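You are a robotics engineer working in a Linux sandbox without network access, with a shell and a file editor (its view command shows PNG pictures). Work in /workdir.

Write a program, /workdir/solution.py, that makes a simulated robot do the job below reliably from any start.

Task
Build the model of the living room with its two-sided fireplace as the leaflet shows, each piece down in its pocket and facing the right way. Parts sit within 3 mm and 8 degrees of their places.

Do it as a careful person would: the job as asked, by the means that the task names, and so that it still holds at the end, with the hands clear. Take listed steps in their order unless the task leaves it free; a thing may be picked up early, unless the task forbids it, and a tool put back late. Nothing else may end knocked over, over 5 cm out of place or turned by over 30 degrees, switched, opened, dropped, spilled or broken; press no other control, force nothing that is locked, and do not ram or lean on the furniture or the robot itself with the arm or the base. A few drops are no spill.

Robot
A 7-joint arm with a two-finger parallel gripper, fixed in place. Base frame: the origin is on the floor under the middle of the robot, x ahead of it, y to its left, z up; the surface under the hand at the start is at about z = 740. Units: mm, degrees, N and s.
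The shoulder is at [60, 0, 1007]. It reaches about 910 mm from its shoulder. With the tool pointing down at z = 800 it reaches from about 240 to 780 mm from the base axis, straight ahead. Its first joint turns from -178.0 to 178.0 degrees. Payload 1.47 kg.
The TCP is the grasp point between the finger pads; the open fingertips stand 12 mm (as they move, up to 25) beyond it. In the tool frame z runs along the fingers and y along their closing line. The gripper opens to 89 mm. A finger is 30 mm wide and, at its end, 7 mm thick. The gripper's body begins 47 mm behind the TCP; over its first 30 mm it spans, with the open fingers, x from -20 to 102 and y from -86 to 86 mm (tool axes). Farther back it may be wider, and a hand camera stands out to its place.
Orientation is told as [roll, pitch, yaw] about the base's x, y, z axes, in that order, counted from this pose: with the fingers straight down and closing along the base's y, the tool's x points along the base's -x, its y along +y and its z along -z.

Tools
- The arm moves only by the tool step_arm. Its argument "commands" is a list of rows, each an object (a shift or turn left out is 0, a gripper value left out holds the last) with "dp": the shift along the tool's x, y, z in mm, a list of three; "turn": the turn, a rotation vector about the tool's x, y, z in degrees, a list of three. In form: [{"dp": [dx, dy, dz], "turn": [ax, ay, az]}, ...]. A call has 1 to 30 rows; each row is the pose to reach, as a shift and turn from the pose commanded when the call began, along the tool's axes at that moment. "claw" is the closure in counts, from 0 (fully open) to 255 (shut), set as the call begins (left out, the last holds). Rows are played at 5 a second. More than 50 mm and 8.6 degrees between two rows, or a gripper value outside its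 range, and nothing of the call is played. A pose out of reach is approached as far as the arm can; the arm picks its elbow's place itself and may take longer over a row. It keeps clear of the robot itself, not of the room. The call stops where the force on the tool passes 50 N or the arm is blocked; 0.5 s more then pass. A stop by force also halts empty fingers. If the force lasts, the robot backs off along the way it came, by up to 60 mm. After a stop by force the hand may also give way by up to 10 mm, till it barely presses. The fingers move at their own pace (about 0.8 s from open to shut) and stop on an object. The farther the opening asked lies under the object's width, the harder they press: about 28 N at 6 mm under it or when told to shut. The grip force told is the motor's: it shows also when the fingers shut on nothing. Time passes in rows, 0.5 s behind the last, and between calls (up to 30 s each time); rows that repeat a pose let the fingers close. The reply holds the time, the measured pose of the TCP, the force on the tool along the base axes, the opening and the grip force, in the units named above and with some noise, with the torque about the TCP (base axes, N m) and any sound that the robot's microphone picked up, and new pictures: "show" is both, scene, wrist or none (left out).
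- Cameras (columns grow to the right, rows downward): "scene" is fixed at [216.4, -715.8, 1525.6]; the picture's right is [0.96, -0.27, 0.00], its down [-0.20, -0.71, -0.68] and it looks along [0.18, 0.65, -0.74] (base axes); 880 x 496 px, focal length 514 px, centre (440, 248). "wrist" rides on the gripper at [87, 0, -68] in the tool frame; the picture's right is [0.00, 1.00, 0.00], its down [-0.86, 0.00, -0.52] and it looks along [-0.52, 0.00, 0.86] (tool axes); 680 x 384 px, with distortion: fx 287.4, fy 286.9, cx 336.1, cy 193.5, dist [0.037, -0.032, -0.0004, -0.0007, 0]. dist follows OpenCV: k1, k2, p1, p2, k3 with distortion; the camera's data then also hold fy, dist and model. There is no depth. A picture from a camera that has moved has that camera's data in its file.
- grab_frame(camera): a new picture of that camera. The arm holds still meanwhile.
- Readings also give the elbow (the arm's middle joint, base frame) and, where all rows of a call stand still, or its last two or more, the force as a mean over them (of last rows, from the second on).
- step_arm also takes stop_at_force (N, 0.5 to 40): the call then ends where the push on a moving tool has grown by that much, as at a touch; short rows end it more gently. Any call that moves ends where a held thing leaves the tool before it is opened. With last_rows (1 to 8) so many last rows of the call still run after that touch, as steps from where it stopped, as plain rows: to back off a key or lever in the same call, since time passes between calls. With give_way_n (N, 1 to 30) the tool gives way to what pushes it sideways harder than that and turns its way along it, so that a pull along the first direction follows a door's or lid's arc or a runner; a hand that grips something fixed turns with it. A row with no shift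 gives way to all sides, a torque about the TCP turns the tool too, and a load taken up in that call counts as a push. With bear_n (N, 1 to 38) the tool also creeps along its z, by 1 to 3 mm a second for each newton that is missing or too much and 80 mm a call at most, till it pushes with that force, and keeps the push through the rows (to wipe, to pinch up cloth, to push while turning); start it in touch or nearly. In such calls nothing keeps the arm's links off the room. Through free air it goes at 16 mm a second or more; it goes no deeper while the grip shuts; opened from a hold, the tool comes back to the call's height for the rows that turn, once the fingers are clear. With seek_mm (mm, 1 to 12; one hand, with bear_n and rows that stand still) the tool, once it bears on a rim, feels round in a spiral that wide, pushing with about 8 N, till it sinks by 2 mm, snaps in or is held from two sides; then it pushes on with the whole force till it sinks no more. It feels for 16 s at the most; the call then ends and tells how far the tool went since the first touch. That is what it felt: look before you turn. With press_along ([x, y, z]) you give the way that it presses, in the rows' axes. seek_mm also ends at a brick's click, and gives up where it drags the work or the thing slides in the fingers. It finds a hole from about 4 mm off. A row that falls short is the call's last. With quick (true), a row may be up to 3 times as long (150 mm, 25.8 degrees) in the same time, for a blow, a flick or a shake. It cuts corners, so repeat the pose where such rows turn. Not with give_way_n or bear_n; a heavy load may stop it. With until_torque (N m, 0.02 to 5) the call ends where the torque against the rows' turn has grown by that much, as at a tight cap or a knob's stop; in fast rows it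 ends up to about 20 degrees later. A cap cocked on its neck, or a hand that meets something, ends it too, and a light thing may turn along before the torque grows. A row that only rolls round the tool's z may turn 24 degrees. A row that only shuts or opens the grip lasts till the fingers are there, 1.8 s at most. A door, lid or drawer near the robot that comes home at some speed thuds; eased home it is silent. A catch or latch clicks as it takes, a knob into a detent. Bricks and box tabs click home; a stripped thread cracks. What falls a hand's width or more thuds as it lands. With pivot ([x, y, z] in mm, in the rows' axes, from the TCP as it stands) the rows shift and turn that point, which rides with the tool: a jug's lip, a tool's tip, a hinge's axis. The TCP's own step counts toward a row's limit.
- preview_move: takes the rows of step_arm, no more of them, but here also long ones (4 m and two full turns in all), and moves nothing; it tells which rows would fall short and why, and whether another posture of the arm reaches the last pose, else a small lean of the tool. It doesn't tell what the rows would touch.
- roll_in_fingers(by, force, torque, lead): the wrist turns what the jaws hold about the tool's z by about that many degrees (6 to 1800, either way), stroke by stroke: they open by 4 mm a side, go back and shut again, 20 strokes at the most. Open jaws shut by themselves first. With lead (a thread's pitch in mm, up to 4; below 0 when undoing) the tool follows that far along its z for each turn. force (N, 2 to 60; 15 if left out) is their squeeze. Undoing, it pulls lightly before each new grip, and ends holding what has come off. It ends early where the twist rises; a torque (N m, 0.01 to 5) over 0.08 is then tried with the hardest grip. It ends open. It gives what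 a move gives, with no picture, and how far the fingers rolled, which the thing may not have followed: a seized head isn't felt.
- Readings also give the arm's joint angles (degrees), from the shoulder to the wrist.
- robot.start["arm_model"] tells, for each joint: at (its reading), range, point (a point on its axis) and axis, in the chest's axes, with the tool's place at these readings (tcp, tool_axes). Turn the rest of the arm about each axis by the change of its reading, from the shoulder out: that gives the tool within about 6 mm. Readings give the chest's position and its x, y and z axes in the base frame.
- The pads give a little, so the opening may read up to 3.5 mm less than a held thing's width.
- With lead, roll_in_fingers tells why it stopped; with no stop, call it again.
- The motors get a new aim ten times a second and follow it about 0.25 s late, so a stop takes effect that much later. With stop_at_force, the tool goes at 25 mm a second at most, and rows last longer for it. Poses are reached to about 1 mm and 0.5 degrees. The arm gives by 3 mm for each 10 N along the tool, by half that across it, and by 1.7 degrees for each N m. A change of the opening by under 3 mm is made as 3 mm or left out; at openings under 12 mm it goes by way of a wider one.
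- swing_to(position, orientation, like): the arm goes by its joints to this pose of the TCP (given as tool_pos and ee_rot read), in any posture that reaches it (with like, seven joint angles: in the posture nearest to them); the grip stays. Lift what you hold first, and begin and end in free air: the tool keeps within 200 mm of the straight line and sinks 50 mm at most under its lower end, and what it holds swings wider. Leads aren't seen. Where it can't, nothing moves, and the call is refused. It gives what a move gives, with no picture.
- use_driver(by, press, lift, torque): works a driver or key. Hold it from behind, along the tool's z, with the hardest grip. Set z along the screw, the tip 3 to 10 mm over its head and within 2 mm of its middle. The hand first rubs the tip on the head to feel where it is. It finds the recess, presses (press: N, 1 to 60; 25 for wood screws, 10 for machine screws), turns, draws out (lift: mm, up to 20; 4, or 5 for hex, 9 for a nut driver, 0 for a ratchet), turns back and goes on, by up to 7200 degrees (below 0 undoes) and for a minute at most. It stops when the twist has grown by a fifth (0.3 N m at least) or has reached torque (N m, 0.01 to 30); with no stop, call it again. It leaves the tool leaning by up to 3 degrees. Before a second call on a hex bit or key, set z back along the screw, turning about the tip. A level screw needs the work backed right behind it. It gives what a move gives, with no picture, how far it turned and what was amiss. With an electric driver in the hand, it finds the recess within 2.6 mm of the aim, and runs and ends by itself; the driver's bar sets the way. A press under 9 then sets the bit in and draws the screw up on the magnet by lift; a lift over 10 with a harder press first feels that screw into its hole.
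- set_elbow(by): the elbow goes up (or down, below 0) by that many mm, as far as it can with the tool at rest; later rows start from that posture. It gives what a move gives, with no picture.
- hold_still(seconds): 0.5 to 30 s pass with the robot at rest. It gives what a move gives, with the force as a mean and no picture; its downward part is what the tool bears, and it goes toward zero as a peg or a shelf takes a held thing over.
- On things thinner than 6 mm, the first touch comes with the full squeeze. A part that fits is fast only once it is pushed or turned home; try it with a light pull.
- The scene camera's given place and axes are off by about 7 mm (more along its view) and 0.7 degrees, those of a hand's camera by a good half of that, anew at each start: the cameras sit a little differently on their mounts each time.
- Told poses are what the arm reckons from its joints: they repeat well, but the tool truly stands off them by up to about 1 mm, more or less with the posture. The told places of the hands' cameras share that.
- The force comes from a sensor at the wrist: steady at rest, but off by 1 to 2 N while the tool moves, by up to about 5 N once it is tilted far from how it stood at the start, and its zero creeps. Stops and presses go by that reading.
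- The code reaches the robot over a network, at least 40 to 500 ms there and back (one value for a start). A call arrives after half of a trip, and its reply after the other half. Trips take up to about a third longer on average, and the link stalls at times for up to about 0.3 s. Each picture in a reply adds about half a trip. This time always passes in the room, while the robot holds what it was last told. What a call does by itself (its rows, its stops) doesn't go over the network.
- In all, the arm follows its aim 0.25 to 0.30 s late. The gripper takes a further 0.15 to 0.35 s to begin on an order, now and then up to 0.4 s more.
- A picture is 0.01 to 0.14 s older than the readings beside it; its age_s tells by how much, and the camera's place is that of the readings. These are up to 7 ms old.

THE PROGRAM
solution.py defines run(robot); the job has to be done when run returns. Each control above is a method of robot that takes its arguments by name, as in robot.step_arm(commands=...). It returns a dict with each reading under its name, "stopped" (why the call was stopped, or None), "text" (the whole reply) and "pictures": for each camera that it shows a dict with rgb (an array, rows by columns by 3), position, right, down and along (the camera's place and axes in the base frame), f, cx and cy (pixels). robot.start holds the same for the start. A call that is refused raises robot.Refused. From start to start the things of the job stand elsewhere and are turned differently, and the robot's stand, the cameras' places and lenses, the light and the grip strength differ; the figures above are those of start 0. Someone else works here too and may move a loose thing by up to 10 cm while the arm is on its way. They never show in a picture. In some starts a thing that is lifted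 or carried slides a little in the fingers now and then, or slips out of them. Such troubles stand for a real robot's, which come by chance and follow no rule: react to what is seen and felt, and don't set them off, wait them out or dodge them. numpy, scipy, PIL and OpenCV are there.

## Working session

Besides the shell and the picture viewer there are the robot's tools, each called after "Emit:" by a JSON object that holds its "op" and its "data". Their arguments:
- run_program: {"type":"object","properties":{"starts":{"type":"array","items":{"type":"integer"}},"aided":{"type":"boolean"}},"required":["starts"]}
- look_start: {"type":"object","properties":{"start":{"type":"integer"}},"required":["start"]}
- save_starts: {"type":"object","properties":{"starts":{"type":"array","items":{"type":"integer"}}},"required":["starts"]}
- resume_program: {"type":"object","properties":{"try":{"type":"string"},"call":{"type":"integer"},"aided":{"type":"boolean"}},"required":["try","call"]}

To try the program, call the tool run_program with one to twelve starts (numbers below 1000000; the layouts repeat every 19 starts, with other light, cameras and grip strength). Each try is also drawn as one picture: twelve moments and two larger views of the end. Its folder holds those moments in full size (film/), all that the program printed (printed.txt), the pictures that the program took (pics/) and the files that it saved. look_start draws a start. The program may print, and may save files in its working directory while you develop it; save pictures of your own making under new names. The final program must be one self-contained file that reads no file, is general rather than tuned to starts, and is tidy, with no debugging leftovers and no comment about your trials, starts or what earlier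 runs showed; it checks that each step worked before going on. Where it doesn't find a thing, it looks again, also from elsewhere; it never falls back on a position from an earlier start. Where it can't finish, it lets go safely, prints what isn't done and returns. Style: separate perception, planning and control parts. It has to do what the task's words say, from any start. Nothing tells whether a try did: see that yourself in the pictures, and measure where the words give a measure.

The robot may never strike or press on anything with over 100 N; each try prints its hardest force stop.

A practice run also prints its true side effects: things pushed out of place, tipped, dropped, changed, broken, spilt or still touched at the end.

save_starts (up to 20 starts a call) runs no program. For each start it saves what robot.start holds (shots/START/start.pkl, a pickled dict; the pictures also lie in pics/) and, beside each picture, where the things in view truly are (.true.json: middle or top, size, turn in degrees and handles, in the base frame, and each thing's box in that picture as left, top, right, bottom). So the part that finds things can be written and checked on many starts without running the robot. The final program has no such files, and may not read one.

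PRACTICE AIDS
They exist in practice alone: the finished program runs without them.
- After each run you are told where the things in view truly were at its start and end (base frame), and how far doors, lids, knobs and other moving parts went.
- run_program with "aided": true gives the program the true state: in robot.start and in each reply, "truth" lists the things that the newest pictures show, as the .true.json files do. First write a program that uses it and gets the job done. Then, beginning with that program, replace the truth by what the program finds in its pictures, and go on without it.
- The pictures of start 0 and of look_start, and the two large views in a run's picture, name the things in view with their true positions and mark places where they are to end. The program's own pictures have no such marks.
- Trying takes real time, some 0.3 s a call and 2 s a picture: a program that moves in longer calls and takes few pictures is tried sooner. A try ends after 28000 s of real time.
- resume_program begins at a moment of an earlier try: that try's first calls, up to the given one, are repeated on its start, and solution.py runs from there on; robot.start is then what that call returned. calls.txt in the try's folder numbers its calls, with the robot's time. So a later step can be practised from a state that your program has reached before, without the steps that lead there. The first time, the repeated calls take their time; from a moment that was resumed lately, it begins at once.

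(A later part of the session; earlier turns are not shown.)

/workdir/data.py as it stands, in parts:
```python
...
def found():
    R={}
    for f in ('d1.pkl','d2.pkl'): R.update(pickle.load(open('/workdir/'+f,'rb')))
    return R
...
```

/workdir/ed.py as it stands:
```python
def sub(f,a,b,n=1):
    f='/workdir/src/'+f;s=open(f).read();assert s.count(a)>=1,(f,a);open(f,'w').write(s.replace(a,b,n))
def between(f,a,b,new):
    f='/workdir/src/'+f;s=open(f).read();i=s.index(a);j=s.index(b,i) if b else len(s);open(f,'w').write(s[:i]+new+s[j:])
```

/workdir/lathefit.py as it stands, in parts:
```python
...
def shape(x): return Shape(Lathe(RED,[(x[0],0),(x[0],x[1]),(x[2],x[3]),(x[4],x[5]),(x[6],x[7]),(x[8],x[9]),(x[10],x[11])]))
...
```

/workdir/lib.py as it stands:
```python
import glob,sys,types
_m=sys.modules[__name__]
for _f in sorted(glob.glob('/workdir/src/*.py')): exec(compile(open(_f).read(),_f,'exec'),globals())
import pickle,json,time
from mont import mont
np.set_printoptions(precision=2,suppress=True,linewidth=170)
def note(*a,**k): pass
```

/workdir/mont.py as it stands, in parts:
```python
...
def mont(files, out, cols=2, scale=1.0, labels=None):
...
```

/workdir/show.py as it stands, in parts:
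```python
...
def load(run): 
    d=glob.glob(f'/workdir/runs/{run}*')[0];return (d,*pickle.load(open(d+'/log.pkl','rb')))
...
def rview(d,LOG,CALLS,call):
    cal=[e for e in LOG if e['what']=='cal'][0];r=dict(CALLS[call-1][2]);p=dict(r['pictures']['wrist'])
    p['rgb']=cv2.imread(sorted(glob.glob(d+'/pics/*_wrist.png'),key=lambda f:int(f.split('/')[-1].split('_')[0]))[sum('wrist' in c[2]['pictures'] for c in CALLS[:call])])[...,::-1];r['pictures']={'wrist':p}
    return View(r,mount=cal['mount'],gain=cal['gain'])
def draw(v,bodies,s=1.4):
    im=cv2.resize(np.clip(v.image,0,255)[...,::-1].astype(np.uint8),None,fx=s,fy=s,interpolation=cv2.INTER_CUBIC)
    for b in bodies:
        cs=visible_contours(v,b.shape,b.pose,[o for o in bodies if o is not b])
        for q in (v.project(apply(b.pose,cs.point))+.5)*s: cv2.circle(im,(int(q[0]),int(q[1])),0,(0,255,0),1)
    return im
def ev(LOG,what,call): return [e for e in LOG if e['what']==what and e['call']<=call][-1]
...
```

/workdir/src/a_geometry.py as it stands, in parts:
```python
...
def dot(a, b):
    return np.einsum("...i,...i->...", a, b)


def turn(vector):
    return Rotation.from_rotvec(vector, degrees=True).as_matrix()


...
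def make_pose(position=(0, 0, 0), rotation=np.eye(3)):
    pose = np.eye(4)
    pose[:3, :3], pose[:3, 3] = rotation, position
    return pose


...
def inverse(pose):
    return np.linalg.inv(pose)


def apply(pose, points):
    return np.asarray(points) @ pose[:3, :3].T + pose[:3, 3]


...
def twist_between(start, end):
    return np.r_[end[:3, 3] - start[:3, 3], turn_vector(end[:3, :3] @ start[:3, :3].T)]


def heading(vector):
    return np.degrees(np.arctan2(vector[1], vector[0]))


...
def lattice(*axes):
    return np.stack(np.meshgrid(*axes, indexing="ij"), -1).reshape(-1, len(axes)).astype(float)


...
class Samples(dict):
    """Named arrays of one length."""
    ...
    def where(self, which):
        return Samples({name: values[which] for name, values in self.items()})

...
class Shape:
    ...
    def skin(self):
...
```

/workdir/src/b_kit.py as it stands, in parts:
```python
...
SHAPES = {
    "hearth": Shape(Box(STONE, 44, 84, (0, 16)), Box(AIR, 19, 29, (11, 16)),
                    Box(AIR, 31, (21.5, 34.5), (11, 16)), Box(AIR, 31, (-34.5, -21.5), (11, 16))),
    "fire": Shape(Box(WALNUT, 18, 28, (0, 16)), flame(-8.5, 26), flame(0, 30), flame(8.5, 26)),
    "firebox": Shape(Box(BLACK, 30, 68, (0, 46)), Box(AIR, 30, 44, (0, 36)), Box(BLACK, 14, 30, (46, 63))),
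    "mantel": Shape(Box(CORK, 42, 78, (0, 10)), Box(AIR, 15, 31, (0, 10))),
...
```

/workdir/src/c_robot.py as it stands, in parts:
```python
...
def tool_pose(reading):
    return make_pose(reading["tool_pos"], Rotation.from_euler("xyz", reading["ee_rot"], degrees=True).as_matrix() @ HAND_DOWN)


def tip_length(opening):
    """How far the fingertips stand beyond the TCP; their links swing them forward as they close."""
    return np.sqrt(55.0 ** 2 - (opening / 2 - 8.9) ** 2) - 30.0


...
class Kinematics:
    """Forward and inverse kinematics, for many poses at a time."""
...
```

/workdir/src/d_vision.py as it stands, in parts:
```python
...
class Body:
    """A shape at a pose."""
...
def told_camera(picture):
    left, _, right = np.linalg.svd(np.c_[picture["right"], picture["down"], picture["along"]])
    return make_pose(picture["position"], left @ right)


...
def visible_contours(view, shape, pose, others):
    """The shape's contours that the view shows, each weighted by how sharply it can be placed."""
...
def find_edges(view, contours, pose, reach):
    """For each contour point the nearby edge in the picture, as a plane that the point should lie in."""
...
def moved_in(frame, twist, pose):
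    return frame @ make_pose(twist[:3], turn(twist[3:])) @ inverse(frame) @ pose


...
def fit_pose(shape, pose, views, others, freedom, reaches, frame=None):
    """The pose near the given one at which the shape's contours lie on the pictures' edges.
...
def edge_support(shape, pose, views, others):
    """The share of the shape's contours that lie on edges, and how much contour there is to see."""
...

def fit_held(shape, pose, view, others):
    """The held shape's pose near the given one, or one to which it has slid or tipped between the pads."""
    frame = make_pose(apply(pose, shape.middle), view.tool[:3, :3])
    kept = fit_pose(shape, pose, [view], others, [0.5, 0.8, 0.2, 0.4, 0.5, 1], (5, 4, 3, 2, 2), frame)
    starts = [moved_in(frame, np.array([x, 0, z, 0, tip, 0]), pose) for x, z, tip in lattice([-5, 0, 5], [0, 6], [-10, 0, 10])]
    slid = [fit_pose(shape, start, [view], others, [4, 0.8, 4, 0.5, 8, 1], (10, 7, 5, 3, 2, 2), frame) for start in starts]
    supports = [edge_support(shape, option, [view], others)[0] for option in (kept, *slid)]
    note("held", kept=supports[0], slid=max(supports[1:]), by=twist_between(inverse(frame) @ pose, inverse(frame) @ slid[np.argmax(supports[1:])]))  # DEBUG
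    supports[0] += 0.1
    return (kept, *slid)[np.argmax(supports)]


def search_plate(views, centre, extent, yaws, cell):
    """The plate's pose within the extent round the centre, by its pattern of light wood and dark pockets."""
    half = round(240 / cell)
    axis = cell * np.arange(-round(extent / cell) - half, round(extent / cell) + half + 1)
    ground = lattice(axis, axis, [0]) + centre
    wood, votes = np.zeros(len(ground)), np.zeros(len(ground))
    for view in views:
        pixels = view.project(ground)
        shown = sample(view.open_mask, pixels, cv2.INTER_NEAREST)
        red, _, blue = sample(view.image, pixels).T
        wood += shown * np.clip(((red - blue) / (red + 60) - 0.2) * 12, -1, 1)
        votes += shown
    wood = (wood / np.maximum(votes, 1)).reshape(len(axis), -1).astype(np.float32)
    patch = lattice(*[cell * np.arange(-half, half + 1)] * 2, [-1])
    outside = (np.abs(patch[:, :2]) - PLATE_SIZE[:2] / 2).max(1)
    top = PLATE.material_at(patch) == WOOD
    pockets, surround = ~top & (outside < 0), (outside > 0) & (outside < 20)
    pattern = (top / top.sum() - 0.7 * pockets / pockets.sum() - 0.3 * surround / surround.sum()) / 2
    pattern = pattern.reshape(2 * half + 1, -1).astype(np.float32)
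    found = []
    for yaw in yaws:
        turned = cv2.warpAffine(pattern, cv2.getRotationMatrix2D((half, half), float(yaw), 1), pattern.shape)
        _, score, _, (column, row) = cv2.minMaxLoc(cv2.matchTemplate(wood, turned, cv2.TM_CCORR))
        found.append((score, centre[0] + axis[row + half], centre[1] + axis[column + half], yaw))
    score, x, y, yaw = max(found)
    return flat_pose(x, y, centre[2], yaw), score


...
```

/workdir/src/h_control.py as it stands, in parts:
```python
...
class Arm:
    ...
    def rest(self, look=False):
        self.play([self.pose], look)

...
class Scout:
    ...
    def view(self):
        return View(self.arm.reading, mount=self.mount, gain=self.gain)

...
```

View /workdir/v/a.png

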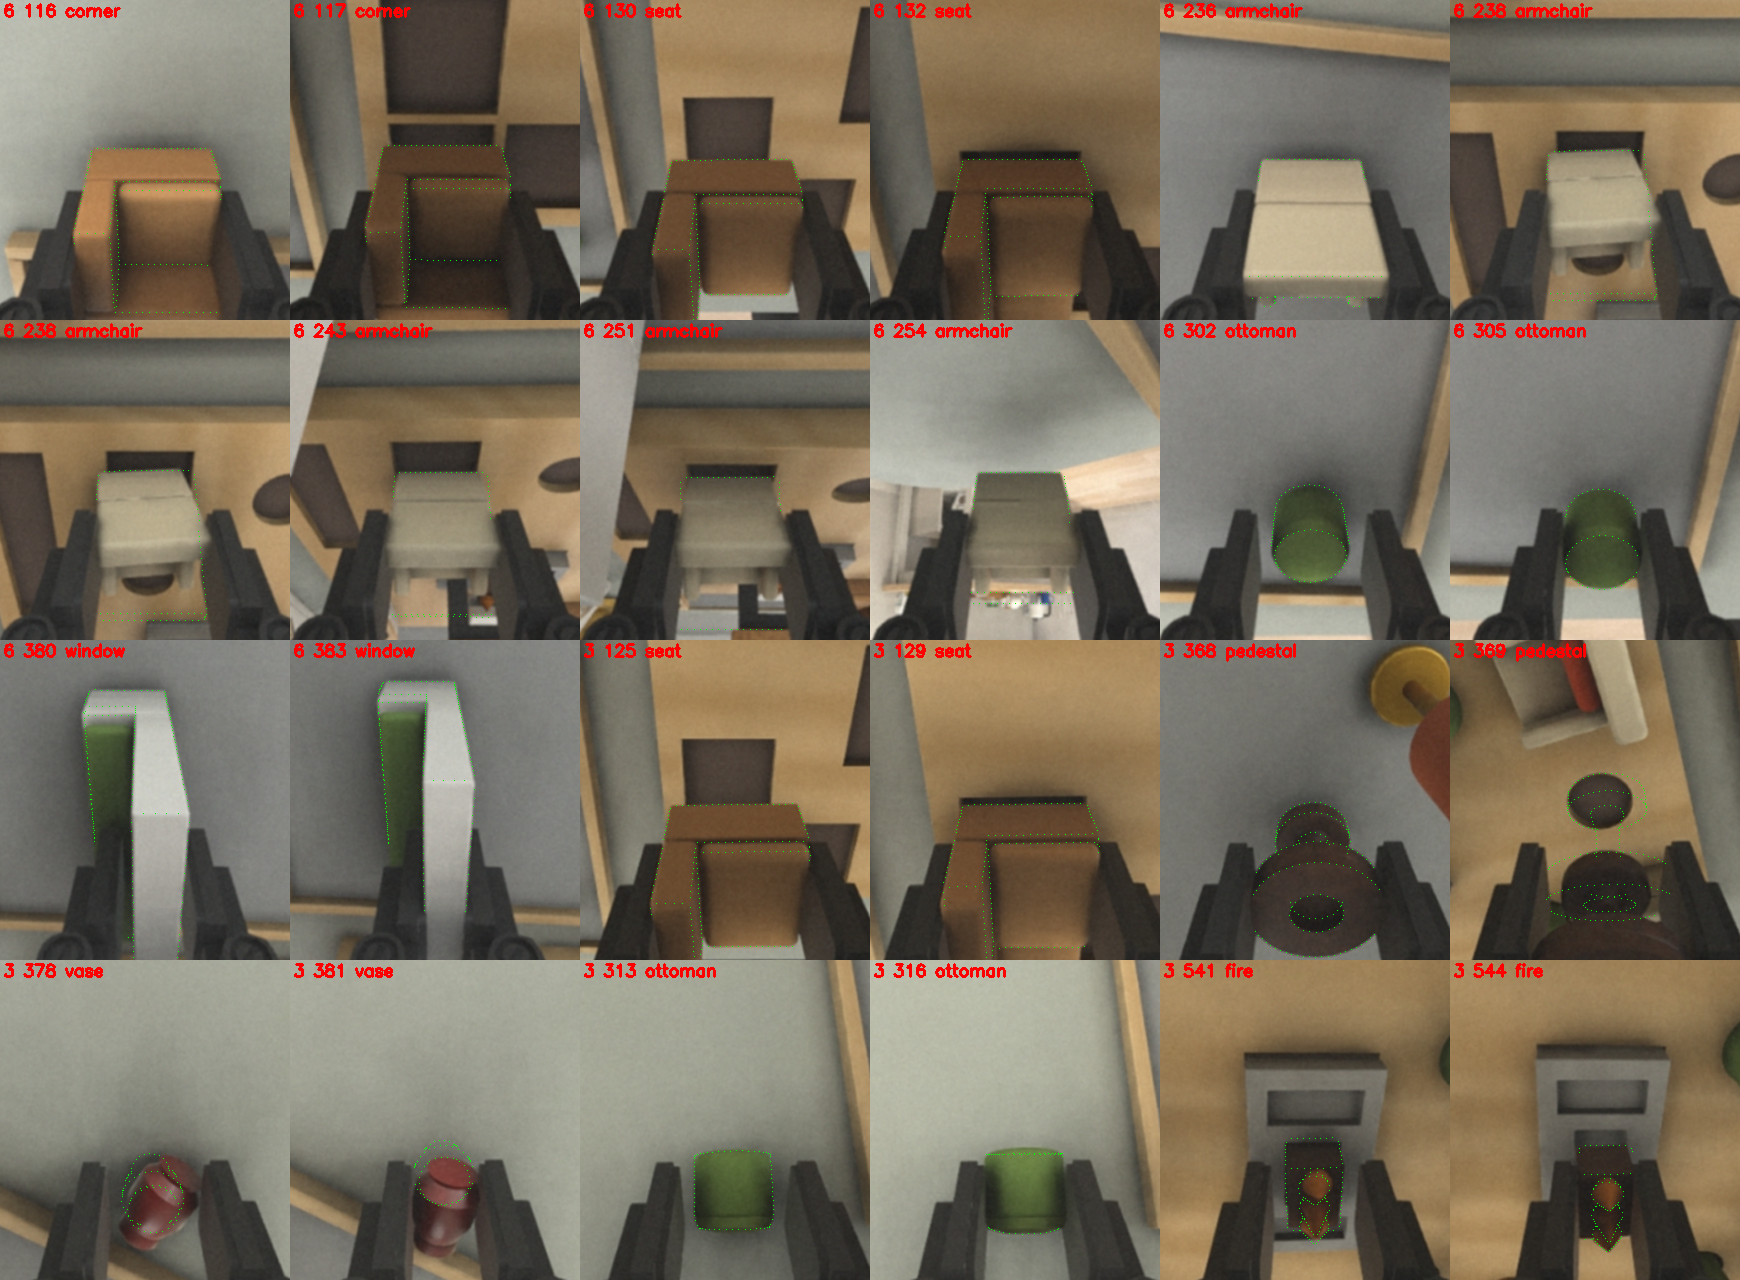

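```bash
cd /workdir && python3 - <<'E'
from ed import *
between('d_vision.py','def fit_held(','def search_plate(','''class Hold:
    """Follows a piece in the fingers by the edges that it showed when it was gripped."""

    def __init__(self, shape, grip, pivot, view, others):
        frame = make_pose(apply(view.tool @ grip, shape.middle), view.tool[:3, :3])
        pose = fit_pose(shape, view.tool @ grip, [view], others, [0.3, 0.8, 0.15, 0.4, 0.3, 1], (5, 4, 3, 2, 2), frame)
        contours = visible_contours(view, shape, pose, others)
        edges = find_edges(view, contours, pose, 3)
        corrections = edges.gradient * (edges.offset / dot(edges.gradient, edges.gradient))[:, None]
        contours["point"] = contours.point + corrections @ pose[:3, :3]
        self.grip, self.pivot, self.shape = inverse(view.tool) @ pose, pivot, shape
        self.imprint, marks = copy.copy(shape), contours.where(edges.strength > 0.3)
        self.imprint.contours = lambda eye: Samples(marks)

    def update(self, view, others):
        """Refits the grip, in case the piece has slid or swung between the pads; gives the share of its edges found."""
        frame, pose = view.tool @ make_pose(self.pivot), view.tool @ self.grip

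        def fitted(slide, swing, freedom, reaches):
            start = moved_in(frame, np.array([0, 0, slide, 0, swing, 0]), pose)
            option = fit_pose(self.imprint, start, [view], [], freedom, reaches, frame)
            return edge_support(self.imprint, option, [view], [])[0], option

        options = [fitted(0, 0, [0.05, 0.2, 0.05, 0.1, 0.05, 0.3], (2, 2))]
        if options[0][0] < 0.85 or ALWAYS:
            slides = np.arange(0, 21, 2.5)
            options.append(max((fitted(slide, 0, [0.1, 0.3, 3, 0.2, 0.1, 0.5], (5, 3, 2, 2)) for slide in slides), key=first))
            options.append(max((fitted(slide, swing, [2, 0.3, 3, 0.2, 6, 0.5], (9, 6, 4, 3, 2, 2))
                                for slide, swing in lattice(slides[::2], np.arange(-45, 46, 9))), key=first))
        self.options = [(s, twist_between(inverse(frame) @ pose @ inverse(self.grip) @ make_pose(self.pivot), inverse(frame) @ o @ inverse(self.grip) @ make_pose(self.pivot))) for s, o in options]  # DEBUG
        support, pose = options[np.argmax([support - 0.07 * rank for rank, (support, _) in enumerate(options)])]
        self.grip = inverse(view.tool) @ pose
        return support


''')
sub('a_geometry.py','def turn(vector):','def first(pair):\n    return pair[0]\n\n\ndef turn(vector):')
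E
cat > held_test.py <<'E'
from show import *
import lib
lib.ALWAYS=True
def carries(r):
    d,LOG,CALLS,st=load(r);out=[]
    for e in LOG:
        if e['what']=='closed': out.append([e])
        if e['what']=='grip' and out: out[-1].append(e)
    return d,LOG,CALLS,[c for c in out if len(c)>2]
def pivot(shape,grip,w):
    P=apply(grip,shape.skin.point);t=tip_length(w);m=(np.abs(P[:,0])<15)&(P[:,2]<t)&(P[:,2]>t-39);y=np.abs(P[:,1]);m&=y>y[m].max()-1.2
    return P[m].mean(0)*[1,0,1]
if __name__=='__main__':
  for r in sys.argv[1:]:
    d,LOG,CALLS,C=carries(r);print('==',r)
    for cl,ref,*rest in C:
        sh=SHAPES[ref['kind']];H=Hold(sh,ref['grip'],pivot(sh,ref['grip'],cl['width']),rview(d,LOG,CALLS,ref['call']),[]);s=''
        for e in rest[:2]:
            H.update(rview(d,LOG,CALLS,e['call']),[]);o=H.options
            s+=f" | {e['call']} {o[0][0]:.2f}"
            if max(o[1][0],o[2][0])>o[0][0]+.04 or o[0][0]<.6: s+=f" z {o[1][0]:.2f} {o[1][1][2]:.1f} full {o[2][0]:.2f} {o[2][1][[0,2,4]].round(1)}"
        if 'full' in s: print(ref['kind'],s,flush=True)
E
export OMP_NUM_THREADS=1 OPENBLAS_NUM_THREADS=1; (python3 held_test.py 015_start6 015_start8 014_start5 > o1 2>&1 &) ; time python3 held_test.py 015_start2 015_start3 > o2 2>&1; sleep 15; cat o1 o2
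```

```text
== 015_start6
fire  | 53 0.53 z 0.54 0.2 full 0.54 [0.1 0.1 0.4] | 54 0.51 z 0.52 -0.1 full 0.52 [-0.1 -0.1 -0.5]
firebox  | 68 0.78 | 70 0.68 z 0.73 0.2 full 0.73 [0.  0.2 0.1]
mantel  | 85 0.83 z 0.84 0.1 full 0.88 [-0.4  0.4  0.2] | 89 0.85
chimney  | 103 0.82 | 106 0.81 z 0.84 0.2 full 0.86 [ 0.2  0.2 -0.1]
corner  | 117 0.29 z 0.75 2.4 full 0.79 [ 1.2  2.  -4.7] | 119 0.72 z 0.72 -0.0 full 0.77 [ 1.5 -0.4 -4.5]
seat  | 130 0.73 z 0.88 -0.4 full 0.88 [-0.3 -0.3  0.3] | 132 0.64
seat  | 148 0.81 | 149 0.59 z 0.61 0.2 full 0.62 [-0.2  0.2  0.4]
media unit  | 160 0.84 | 161 0.88 z 0.91 -0.2 full 0.92 [-0.  -0.2 -0.3]
coffee table  | 207 0.84 z 0.86 0.2 full 0.90 [ 0.2 -0.1 -0.7] | 211 0.91
armchair  | 238 0.08 z 0.29 18.7 full 0.64 [-0.3 10.7 35.8] | 243 0.11 z 0.55 7.0 full 0.74 [  0.4  12.5 -41.7]
armchair  | 281 0.53 z 0.69 -0.4 full 0.81 [ -2.   18.6 -32. ] | 283 0.73 z 0.77 -0.2 full 0.81 [-1.7  1.6 -1. ]
armchair  | 295 0.51 z 0.64 -0.5 full 0.81 [-1.4  0.4  2.4] | 297 0.65 z 0.72 0.4 full 0.73 [0.1 0.3 0.6]
ottoman  | 307 0.52 z 0.76 0.6 full 0.77 [ 0.4  0.3 -0. ] | 309 0.57 z 0.80 -0.5 full 0.80 [ 0.1 -0.6  0.7]
ottoman  | 338 0.76 z 0.85 0.2 full 0.86 [ 0.5 -0.2  0.2] | 339 0.57 z 0.87 -0.7 full 0.88 [ 0.4 -1.   0.1]
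pedestal  | 351 0.63 z 0.66 -0.2 full 0.68 [-0.5  0.1  0.2] | 352 0.56 z 0.56 0.0 full 0.56 [-0.2  0.2 -0.1]
vase  | 369 0.71 z 0.73 -0.0 full 0.76 [0.  0.  0.9] | 373 0.63
lamp  | 399 0.77 | 401 0.77 z 0.82 -0.4 full 0.82 [ 0.  -0.4  0.1]
plant  | 424 0.58 z 0.90 -0.6 full 0.90 [-0.5 -0.1 -0.9]
plant  | 437 0.78 z 0.84 -0.4 full 0.84 [ 0.2 -0.6  0. ] | 441 0.76 z 0.81 -0.3 full 0.81 [ 0.4 -0.7 -0.4]
== 015_start8
hearth  | 41 0.86 | 42 0.82 z 0.88 0.3 full 0.89 [0.3 0.1 0.3]
fire  | 54 0.49 z 0.50 0.1 full 0.54 [-0.4  0.6  0.9] | 57 0.32 z 0.42 0.6 full 0.48 [ 0.6 14.4 53.1]
firebox  | 67 0.64 | 71 0.48 z 0.59 -0.3 full 0.63 [-0.6  0.   0.1]
mantel  | 83 0.80 z 0.81 0.1 full 0.87 [-0.6  0.6 -0.5] | 85 0.81 z 0.87 0.3 full 0.88 [-0.3  0.6 -0.1]
chimney  | 97 0.23 z 0.70 4.8 full 0.81 [-0.8  5.1  0.2] | 99 0.74 z 0.76 -0.2 full 0.79 [ 0.5 -0.3 -0.2]
corner  | 110 0.82 z 0.82 -0.1 full 0.88 [ 0.5 -0.3 -0.4] | 114 0.68 z 0.81 -0.4 full 0.82 [ 0.3 -0.5 -0.2]
seat  | 165 0.72 | 166 0.49 z 0.49 0.0 full 0.51 [-0.3  0.4 -0.6]
seat  | 179 0.73 z 0.82 0.5 full 0.84 [-0.1  0.4  0.6] | 180 0.54 z 0.60 -0.3 full 0.63 [ 0.1 -0.6  0.8]
mantel  | 325 0.69 z 0.79 0.3 full 0.80 [ 0.2  0.3 -0.3]
fire  | 353 0.77 z 0.87 0.4 full 0.87 [0.2 0.2 0.1] | 354 0.56 z 0.70 -0.4 full 0.70 [ 0.  -0.5 -0.4]
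firebox  | 366 0.80 | 367 0.60 z 0.71 0.3 full 0.71 [0.  0.3 0. ]
chimney  | 431 0.30 z 0.81 4.7 full 0.86 [-0.2  4.7  0.4] | 433 0.80 z 0.82 0.2 full 0.85 [-0.2  0.1  0.4]
media unit  | 444 0.79 z 0.88 0.4 full 0.90 [ 0.2  0.3 -0.1] | 445 0.85
coffee table  | 455 0.86 | 457 0.81 z 0.87 0.3 full 0.87 [-0.1  0.4 -0.1]
television  | 469 0.55 z 0.58 -0.3 full 0.59 [  0.3   4.6 -34.9] | 471 0.61 z 0.62 3.7 full 0.65 [ 0.5 -0.1 -5.9]
chimney  | 520 0.17 z 0.35 19.2 full 0.68 [ -3.6  25.2 -11.2]
fire  | 560 0.84 | 561 0.72 z 0.77 0.2 full 0.77 [0.1 0.1 0. ]
firebox  | 576 0.70 z 0.76 0.3 full 0.76 [-0.   0.3 -0.2] | 580 0.58 z 0.65 0.3 full 0.65 [-0.1  0.3  0. ]
== 014_start5
hearth  | 33 0.86 z 0.89 -0.2 full 0.91 [-0.2 -0.   0.2] | 34 0.86 z 0.89 -0.0 full 0.91 [-0.2  0.   0.2]
mantel  | 81 0.77 z 0.87 -0.4 full 0.88 [-0.3 -0.1 -0.1] | 84 0.81 z 0.86 0.3 full 0.91 [-0.5  0.6  0.1]
chimney  | 95 0.75 z 0.97 -0.8 full 0.98 [ 0.1 -0.8  0.2] | 97 0.90 z 0.94 0.3 full 0.95 [0.2 0.1 0.1]
corner  | 107 0.86 z 0.88 0.1 full 0.92 [ 0.3 -0.1  0.5] | 108 0.84 z 0.87 0.2 full 0.88 [0.1 0.1 0.1]
seat  | 119 0.52 z 0.80 0.7 full 0.82 [0.3 0.4 0.4] | 121 0.63 z 0.65 0.0 full 0.73 [ 0.7  0.6 -3.8]
seat  | 132 0.77 z 0.82 0.5 full 0.83 [0.  0.3 0.4] | 133 0.65
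media unit  | 145 0.83 z 0.86 0.2 full 0.88 [ 0.3  0.  -0.1] | 146 0.86 z 0.90 -0.2 full 0.91 [-0.2 -0.  -0. ]
coffee table  | 159 0.47 z 0.89 -0.7 full 0.92 [-0.5 -0.2 -0.2] | 161 0.91
armchair  | 208 0.55 z 0.83 0.6 full 0.83 [-0.   0.6 -0.1] | 209 0.74 z 0.81 -0.2 full 0.83 [-0.3  0.1  0.4]
ottoman  | 240 0.91 | 242 0.88 z 0.93 -0.2 full 0.93 [ 0.  -0.2  0.2]
pedestal  | 253 0.74 z 0.84 -0.3 full 0.85 [-0.2 -0.2  0.1] | 257 0.73
vase  | 268 0.75 z 0.82 0.3 full 0.83 [0.2 0.2 0.9] | 269 0.77
window  | 288 0.72 z 0.72 0.7 full 0.77 [-0.5  0.9  0.3] | 292 0.72
lamp  | 306 0.83 z 0.88 0.3 full 0.88 [ 0.1  0.2 -0.1] | 309 0.89
plant  | 320 0.87 | 324 0.82 z 0.89 -0.4 full 0.90 [-0.  -0.3 -0.4]
== 015_start2
firebox  | 60 0.72 z 0.97 -0.4 full 0.98 [-0.2 -0.3  0. ] | 64 0.68 z 0.87 0.4 full 0.88 [-0.1  0.5  0.1]
mantel  | 78 0.88 z 0.93 -0.3 full 0.93 [-0.1 -0.2 -0. ] | 82 0.90
chimney  | 96 0.83 z 0.90 -0.3 full 0.91 [ 0.1 -0.3 -0.2] | 97 0.90
corner  | 123 0.94 | 124 0.83 z 0.91 -0.3 full 0.92 [ 0.1 -0.4 -0.1]
seat  | 137 0.80 | 139 0.63 z 0.69 -0.4 full 0.67 [-0.   0.8 -3.3]
seat  | 149 0.81 z 0.87 0.3 full 0.87 [-0.2  0.4  0. ] | 153 0.60 z 0.78 0.5 full 0.80 [ 0.2  0.5 -0.4]
firebox  | 224 0.68 z 0.83 -0.4 full 0.85 [-0.4 -0.1  0.2] | 228 0.79 z 0.81 -0.0 full 0.84 [-0.3  0.3  0.1]
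mantel  | 238 0.84 z 0.89 -0.3 full 0.90 [-0.2 -0.1  0. ] | 240 0.90
chimney  | 253 0.78 z 0.83 0.2 full 0.86 [ 0.4 -0.   0.2] | 256 0.63 z 0.81 0.5 full 0.85 [0.4 0.2 0.4]
armchair  | 299 0.38 z 0.79 2.8 full 0.80 [ 0.   2.8 -0.1] | 300 0.56 z 0.76 0.7 full 0.81 [ 0.7  0.2 -0.5]
armchair  | 313 0.58 z 0.75 -0.7 full 0.83 [-1.1 -0.   2.6] | 314 0.73 z 0.81 0.4 full 0.82 [0.3 0.2 0.1]
ottoman  | 327 0.61 z 0.85 0.6 full 0.86 [0.  0.6 0.1] | 329 0.67 z 0.83 0.4 full 0.87 [0.3 0.1 0.3]
ottoman  | 357 0.82 | 358 0.75 z 0.84 0.3 full 0.85 [-0.4  0.7  0. ]
vase  | 383 0.78 | 387 0.71 z 0.77 0.3 full 0.79 [ 0.4 -0.1  0.7]
window  | 401 0.92 z 0.97 -0.6 full 0.98 [-0.4 -0.1  0.1] | 403 0.96
mantel  | 466 0.11 z 0.90 2.7 full 0.90 [ 0.1  2.6 -0. ]
fire  | 500 0.85 z 0.88 -0.1 full 0.91 [-0.1  0.  -0.1] | 501 0.75
firebox  | 574 0.69 z 0.71 -0.2 full 0.73 [-0.4  0.2  0.1]
firebox  | 597 0.84 z 0.87 0.2 full 0.88 [0.3 0.  0.1] | 601 0.63 z 0.75 -0.4 full 0.75 [-0.  -0.4  0.1]
mantel  | 615 0.13 z 0.85 2.9 full 0.89 [ 0.5  2.5 -0.3] | 617 0.77 z 0.85 -0.4 full 0.84 [-0.1 -0.3 -0.2]
chimney  | 647 0.77 z 0.87 -0.3 full 0.89 [-0.3 -0.1 -0.2]
firebox  | 681 0.53 z 0.61 0.3 full 0.62 [0.3 0.1 0. ]
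firebox  | 705 0.90 | 707 0.69 z 0.76 0.3 full 0.79 [ 0.3  0.  -0.1]
mantel  | 720 0.84 z 0.90 0.3 full 0.90 [0.2 0.1 0.1] | 722 0.54 z 0.90 0.7 full 0.90 [0.1 0.6 0.2]
chimney  | 735 0.84 z 0.86 -0.1 full 0.88 [-0.1 -0.1  0.3] | 739 0.82 z 0.84 -0.1 full 0.88 [-0.3 -0.1  0.4]
== 015_start3
hearth  | 35 0.75 z 0.85 -0.4 full 0.87 [-0.2 -0.3  0.2] | 38 0.85
mantel  | 85 0.81 z 0.83 -0.1 full 0.88 [-0.4  0.2  0.2] | 86 0.76 z 0.89 0.4 full 0.90 [0.2 0.3 0.3]
chimney  | 99 0.85 z 0.86 -0.1 full 0.89 [ 0.8 -1.6 -5.6] | 100 0.65 z 0.70 0.2 full 0.89 [ 1.3 -1.7 -4.7]
corner  | 110 0.61 z 0.84 -0.5 full 0.85 [-0.2 -0.4 -0.1] | 114 0.57 z 0.81 0.5 full 0.81 [-0.1  0.5  0.4]
seat  | 125 0.64 z 0.75 0.4 full 0.78 [0.3 0.  0.6] | 129 0.63 z 0.69 -0.3 full 0.66 [ 0.5  0.4 -3.4]
seat  | 167 0.44 z 0.88 3.0 full 0.90 [0.2 2.7 0.7] | 170 0.70 z 0.79 -0.3 full 0.79 [-0.1 -0.4  0.6]
coffee table  | 195 0.70 z 0.91 0.5 full 0.92 [ 0.3  0.2 -0.1] | 198 0.49 z 0.93 -0.8 full 0.94 [-0.  -0.8 -0. ]
television  | 211 0.60 z 0.91 0.5 full 0.91 [ 0.2  0.3 -0.1]
armchair  | 247 0.62 z 0.75 0.3 full 0.85 [-1.7  2.   1.7] | 249 0.68 z 0.77 -0.4 full 0.83 [ -0.1  15.8 -38. ]
ottoman  | 270 0.72 z 0.88 0.3 full 0.89 [0.3 0.1 0.1] | 271 0.75 z 0.85 -0.2 full 0.85 [ 0.1 -0.3  0.4]
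ottoman  | 305 0.74 z 0.86 0.4 full 0.91 [0.4 0.  0.1]
ottoman  | 317 0.69 z 0.97 0.4 full 0.97 [-1.3  1.5 -0.1] | 319 0.97
ottoman  | 341 0.84 z 0.95 -0.4 full 0.96 [ 0.  -0.4 -0.2]
ottoman  | 355 0.70 z 0.86 0.3 full 0.88 [ 0.3  0.1 -0.1] | 357 0.83 z 0.89 -0.2 full 0.90 [ 0.3 -0.5 -0.1]
pedestal  | 369 0.06 z 0.16 19.7 full 0.35 [-1.2 21.8  4. ] | 371 0.14 z 0.14 17.1 full 0.25 [-1.6  1.2 37.9]
vase  | 382 0.67 z 0.81 0.4 full 0.82 [ 0.6 -0.3 -0.4] | 386 0.79
vase  | 444 0.84 z 0.91 -0.3 full 0.94 [-0.3  0.   0.4]
vase  | 468 0.75 z 0.83 0.3 full 0.85 [ 0.6 -0.2 -0. ]
chimney  | 505 0.88 z 0.89 -0.1 full 0.92 [-0.3  0.1 -0.1]
fire  | 545 0.63 z 0.79 -0.4 full 0.79 [-0.3 -0.2  0.2] | 549 0.76
firebox  | 596 0.92 | 598 0.73 z 0.82 0.3 full 0.83 [0.2 0.2 0.1]
real	1m5.038s
user	1m4.075s
sys	0m0.243s
```

```bash
cd /workdir && cat > t.py <<'E'
from show import *
for r in ('015_start6','015_start3'):
    d,LOG,CALLS,st=load(r)
    R=[c[2] for c in CALLS if 'wrist' in c[2]['pictures']]
    T=[inverse(tool_pose(s))@told_camera(s['pictures']['wrist']) for s in R]
    tw=np.array([twist_between(T[0],t) for t in T]);print(tw.mean(0),tw.std(0),np.abs(tw-tw.mean(0)).max(0))
    print({k:v for k,v in R[40]['pictures']['wrist'].items()},R[40]['tool_pos'],R[40]['ee_rot'])
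    kin=Kinematics(st)
    # repeatability at rest: consecutive calls w/o motion
    for k in range(1,len(CALLS)):
        n,kw,s=CALLS[k]
        if kw.get('claw')==255 and k<200: print(twist_between(tool_pose(CALLS[k-1][2]),tool_pose(s)),end=' ')
E
python3 t.py; python3 show.py 015_start6 160 200 sight gone plan review | cut -c1-150;  python3 show.py 015_start2 103 116 sight gone plan review | cut -c1-150
```

```text
[-0.12  0.22 -0.12  0.03 -0.01  0.01] [0.16 0.17 0.15 0.04 0.03 0.03] [0.55 0.58 0.4  0.09 0.09 0.06]
{'position': array([432. , 460.4, 890.6]), 'right': array([ 0.76, -0.65,  0.  ]), 'down': array([-0.56, -0.65,  0.52]), 'along': array([-0.33, -0.39, -0.86]), 'f': 287.4, 'cx': 336.1, 'cy': 193.5, 'fy': 286.9, 'dist': array([ 0.04, -0.03, -0.  , -0.  ,  0.  ]), 'model': 'radial', 'age_s': 0.05} [376.3, 394.2, 822.6] [0.0, 0.0, -130.4]
[0.  0.1 0.2 0.  0.  0. ] [ 0.1 -0.1 -0.4  0.   0.   0. ] [0.  0.  0.2 0.  0.  0. ] [0.  0.1 0.  0.  0.  0. ] [0.  0.  0.1 0.  0.  0. ] [ 0.   -0.1   0.1   0.08 -0.06  0.2 ] [ 0.2 -0.2 -0.1  0.   0.   0. ] [0.1 0.  0.1 0.  0.  0. ] [0.  0.  0.1 0.  0.  0. ] [-0.04  0.09 -0.14 -0.03  0.08  0.03] [0.15 0.16 0.16 0.04 0.05 0.03] [0.52 0.47 0.55 0.16 0.12 0.09]
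{'position': array([559.5, 321.6, 876.7]), 'right': array([-0.63, -0.78,  0.01]), 'down': array([-0.66,  0.54,  0.53]), 'along': array([-0.42,  0.33, -0.85]), 'f': 287.4, 'cx': 336.1, 'cy': 193.5, 'fy': 286.9, 'dist': array([ 0.04, -0.03, -0.  , -0.  ,  0.  ]), 'model': 'radial', 'age_s': 0.094} [490.3, 375.6, 810.4] [0.6, -1.1, 141.2]
[-0.1   0.    0.3  -0.05 -0.22  0.  ] [ 0.  -0.1  0.   0.   0.   0.5] [ 0.5  -0.4   0.1  -0.03  0.22 -0.  ] [0.  0.1 0.2 0.  0.  0. ] [ 0.   0.   0.2 -0.   0.  -0.1] [ 0.   -0.4   0.4   0.36 -0.03 -0.3 ] [ 0.   -0.2   0.1  -0.07  0.07 -0.  ] [0.2  0.   0.2  0.14 0.01 0.01] [-0.1   0.3  -0.3   0.08  0.06  0.  ] [0.  0.1 0.  0.  0.  0. ] [0.1 0.3 0.1 0.  0.  0. ] 166 plan kind=coffee table cost=3.22 total=3.22 final=True width=52.00 lean=0.00
167 sight kind=coffee table moved=[ 0.89  2.16 -0.02  0.   -0.   -2.  ] credit=0.22
167 gone kind=ottoman amount=0.00 credit=0.00 support=0.00 at=[ 89.27 473.27 757.12]
167 gone kind=armchair amount=112.21 credit=0.14 support=0.29 at=[ 49.42 628.21 770.74]
167 gone kind=lamp amount=0.00 credit=0.00 support=0.00 at=[477.41 109.6  782.23]
167 gone kind=ottoman amount=0.00 credit=0.00 support=0.00 at=[446.71 166.26 756.96]
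167 gone kind=pedestal amount=0.00 credit=0.00 support=0.00 at=[599.35 174.97 764.84]
167 gone kind=window amount=0.00 credit=0.00 support=0.00 at=[616.52 293.3  782.79]
167 gone kind=armchair amount=0.00 credit=0.00 support=0.00 at=[561.58  75.65 771.19]
167 gone kind=vase amount=0.00 credit=0.00 support=0.00 at=[539.85 127.19 759.6 ]
167 gone kind=television amount=0.00 credit=0.00 support=0.00 at=[755.52 182.1  762.05]
178 review kind=ottoman credit=0.80
178 review kind=armchair credit=0.20
192 review kind=ottoman credit=0.79
192 review kind=coffee table credit=0.85
192 review kind=armchair credit=0.70
192 review kind=lamp credit=0.75
192 review kind=ottoman credit=0.76
192 review kind=pedestal credit=0.72
192 review kind=window credit=0.72
192 review kind=armchair credit=0.69
192 review kind=vase credit=0.65
192 review kind=television credit=0.58
199 plan kind=coffee table cost=3.65 total=3.65 final=True width=52.00 lean=0.00
103 plan kind=corner cost=2.41 total=2.41 final=True width=42.00 lean=0.00
104 sight kind=corner moved=[-0.05 -0.16  0.09 -0.01 -0.01 -0.1 ] credit=0.59
104 gone kind=media unit amount=0.00 credit=0.00 support=0.00 at=[193.73 713.5  757.59]
104 gone kind=coffee table amount=0.00 credit=0.00 support=0.00 at=[126.39 672.53 756.23]
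104 gone kind=plant amount=0.00 credit=0.00 support=0.00 at=[276.51 633.54 772.46]
104 gone kind=seat amount=90.04 credit=0.73 support=0.80 at=[101.93 530.57 765.58]
104 gone kind=seat amount=52.40 credit=0.65 support=0.79 at=[169.34 516.77 765.56]
104 gone kind=ottoman amount=44.99 credit=0.73 support=0.92 at=[116.02 460.15 757.09]
104 gone kind=armchair amount=77.79 credit=0.61 support=0.77 at=[ 62.12 620.43 770.55]
104 gone kind=ottoman amount=0.00 credit=0.00 support=0.00 at=[511.11  85.21 756.76]
104 gone kind=pedestal amount=0.00 credit=0.00 support=0.00 at=[677.   153.18 764.74]
104 gone kind=lamp amount=0.00 credit=0.00 support=0.00 at=[607.22  89.71 781.91]
104 gone kind=armchair amount=0.00 credit=0.00 support=0.00 at=[571.35  39.42 770.81]
104 gone kind=window amount=0.00 credit=0.00 support=0.00 at=[650.74 272.94 782.67]
104 gone kind=television amount=0.00 credit=0.00 support=0.00 at=[609.29 -30.7  762.17]
104 gone kind=vase amount=0.00 credit=0.00 support=0.00 at=[414.57 143.56 754.29]
116 review kind=coffee table credit=0.87
116 review kind=seat credit=0.80
116 review kind=seat credit=0.78
116 review kind=ottoman credit=0.76
116 review kind=armchair credit=0.75
116 plan kind=corner cost=2.53 total=2.53 final=True width=42.00 lean=0.00
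```

```bash
cd /workdir && cat > t.py <<'E'
from show import *
ims=[];lab=[]
for r,calls in (('015_start6',(153,158,167,169)),('015_start2',(104,106))):
    d,LOG,CALLS,st=load(r)
    pics=[k+1 for k,c in enumerate(CALLS) if 'wrist' in c[2]['pictures']]
    S=ev(LOG,'stock',calls[0])
    for c in calls:
        c=min(p for p in pics if p>=c);v=rview(d,LOG,CALLS,c)
        ims.append(draw(v,[Body(SHAPES[k],p) for k,p in S['loose']]+[Body(SHAPES[k],p) for e in LOG if e['what']=='found' and e['call']==S['call'] for k,p,_ in e['new']],1));lab.append(f'{r} {c}')
    if r[-1]=='6':
        S0=[e for e in LOG if e['what']=='found' and e['call']<30]
        ims=ims[:-4]+[draw(rview(d,LOG,CALLS,min(p for p in pics if p>=c)),[Body(SHAPES[k],p) for e in S0 for k,p,_ in e['new'] if k in('coffee table','armchair','media unit')],1) for c in calls]
    for e in LOG:
        if e['what']=='found':
            for k,p,s in e['new']:
                if k in ('coffee table','armchair','corner','plant') and e['call']<200: print(r,e['call'],k,p[:3,3].round(1),round(heading(p[:3,0])))
    for c in range(calls[-1]-2,calls[-1]+2): print(c,CALLS[c-1][2]['tool_pos'],CALLS[c-1][2]['force'],CALLS[c-1][2]['stopped'])
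mont(ims,'v/a.png',cols=2,labels=lab)
E
python3 t.py
```

```text
015_start6 26 coffee table [ 86.9 685.8 744.7] 45
015_start6 26 corner [-73.3 630.9 739.2] -129
015_start6 26 armchair [ 49.4 628.2 744.7] 56
015_start6 26 armchair [561.6  75.6 745.2] 157
015_start6 178 coffee table [ 98.8 682.3 744.6] 43
015_start6 178 armchair [ 59.1 626.  745. ] 53
015_start6 199 plant [299.  630.5 764.2] 80
167 [87.0, 685.4, 838.7] [-0.1, -0.7, -0.1] None
168 [87.6, 688.0, 839.0] [-0.2, -0.7, -0.4] None
169 [87.4, 688.1, 789.1] [0.2, -1.2, 0.7] stopped in row 13: the force on the tool changed by as much as was asked; the commanded pose now lies on the row's line, as far along as the tool got
170 [87.3, 688.2, 789.2] [0.3, -0.9, 0.3] None
015_start2 26 coffee table [126.4 672.5 744.2] 42
015_start2 26 plant [276.5 633.5 745. ] -43
015_start2 26 armchair [ 62.1 620.4 744.6] 141
015_start2 26 corner [  8.1 564.3 744.5] 139
015_start2 26 armchair [571.4  39.4 744.8] 108
015_start2 116 corner [ 27.8 541.2 744.5] 137
015_start2 186 coffee table [325.7 419.9 754.3] 136
104 [8.4, 564.5, 840.1] [-0.4, 0.5, 0.5] None
105 [7.5, 563.2, 840.1] [-0.4, 0.3, 0.1] None
106 [6.9, 562.6, 841.3] [-0.6, 0.4, 0.2] None
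107 [6.6, 563.3, 809.4] [-0.3, 0.2, 0.8] stopped in row 9: the force on the tool changed by as much as was asked; the commanded pose now lies on the row's line, as far along as the tool got
```

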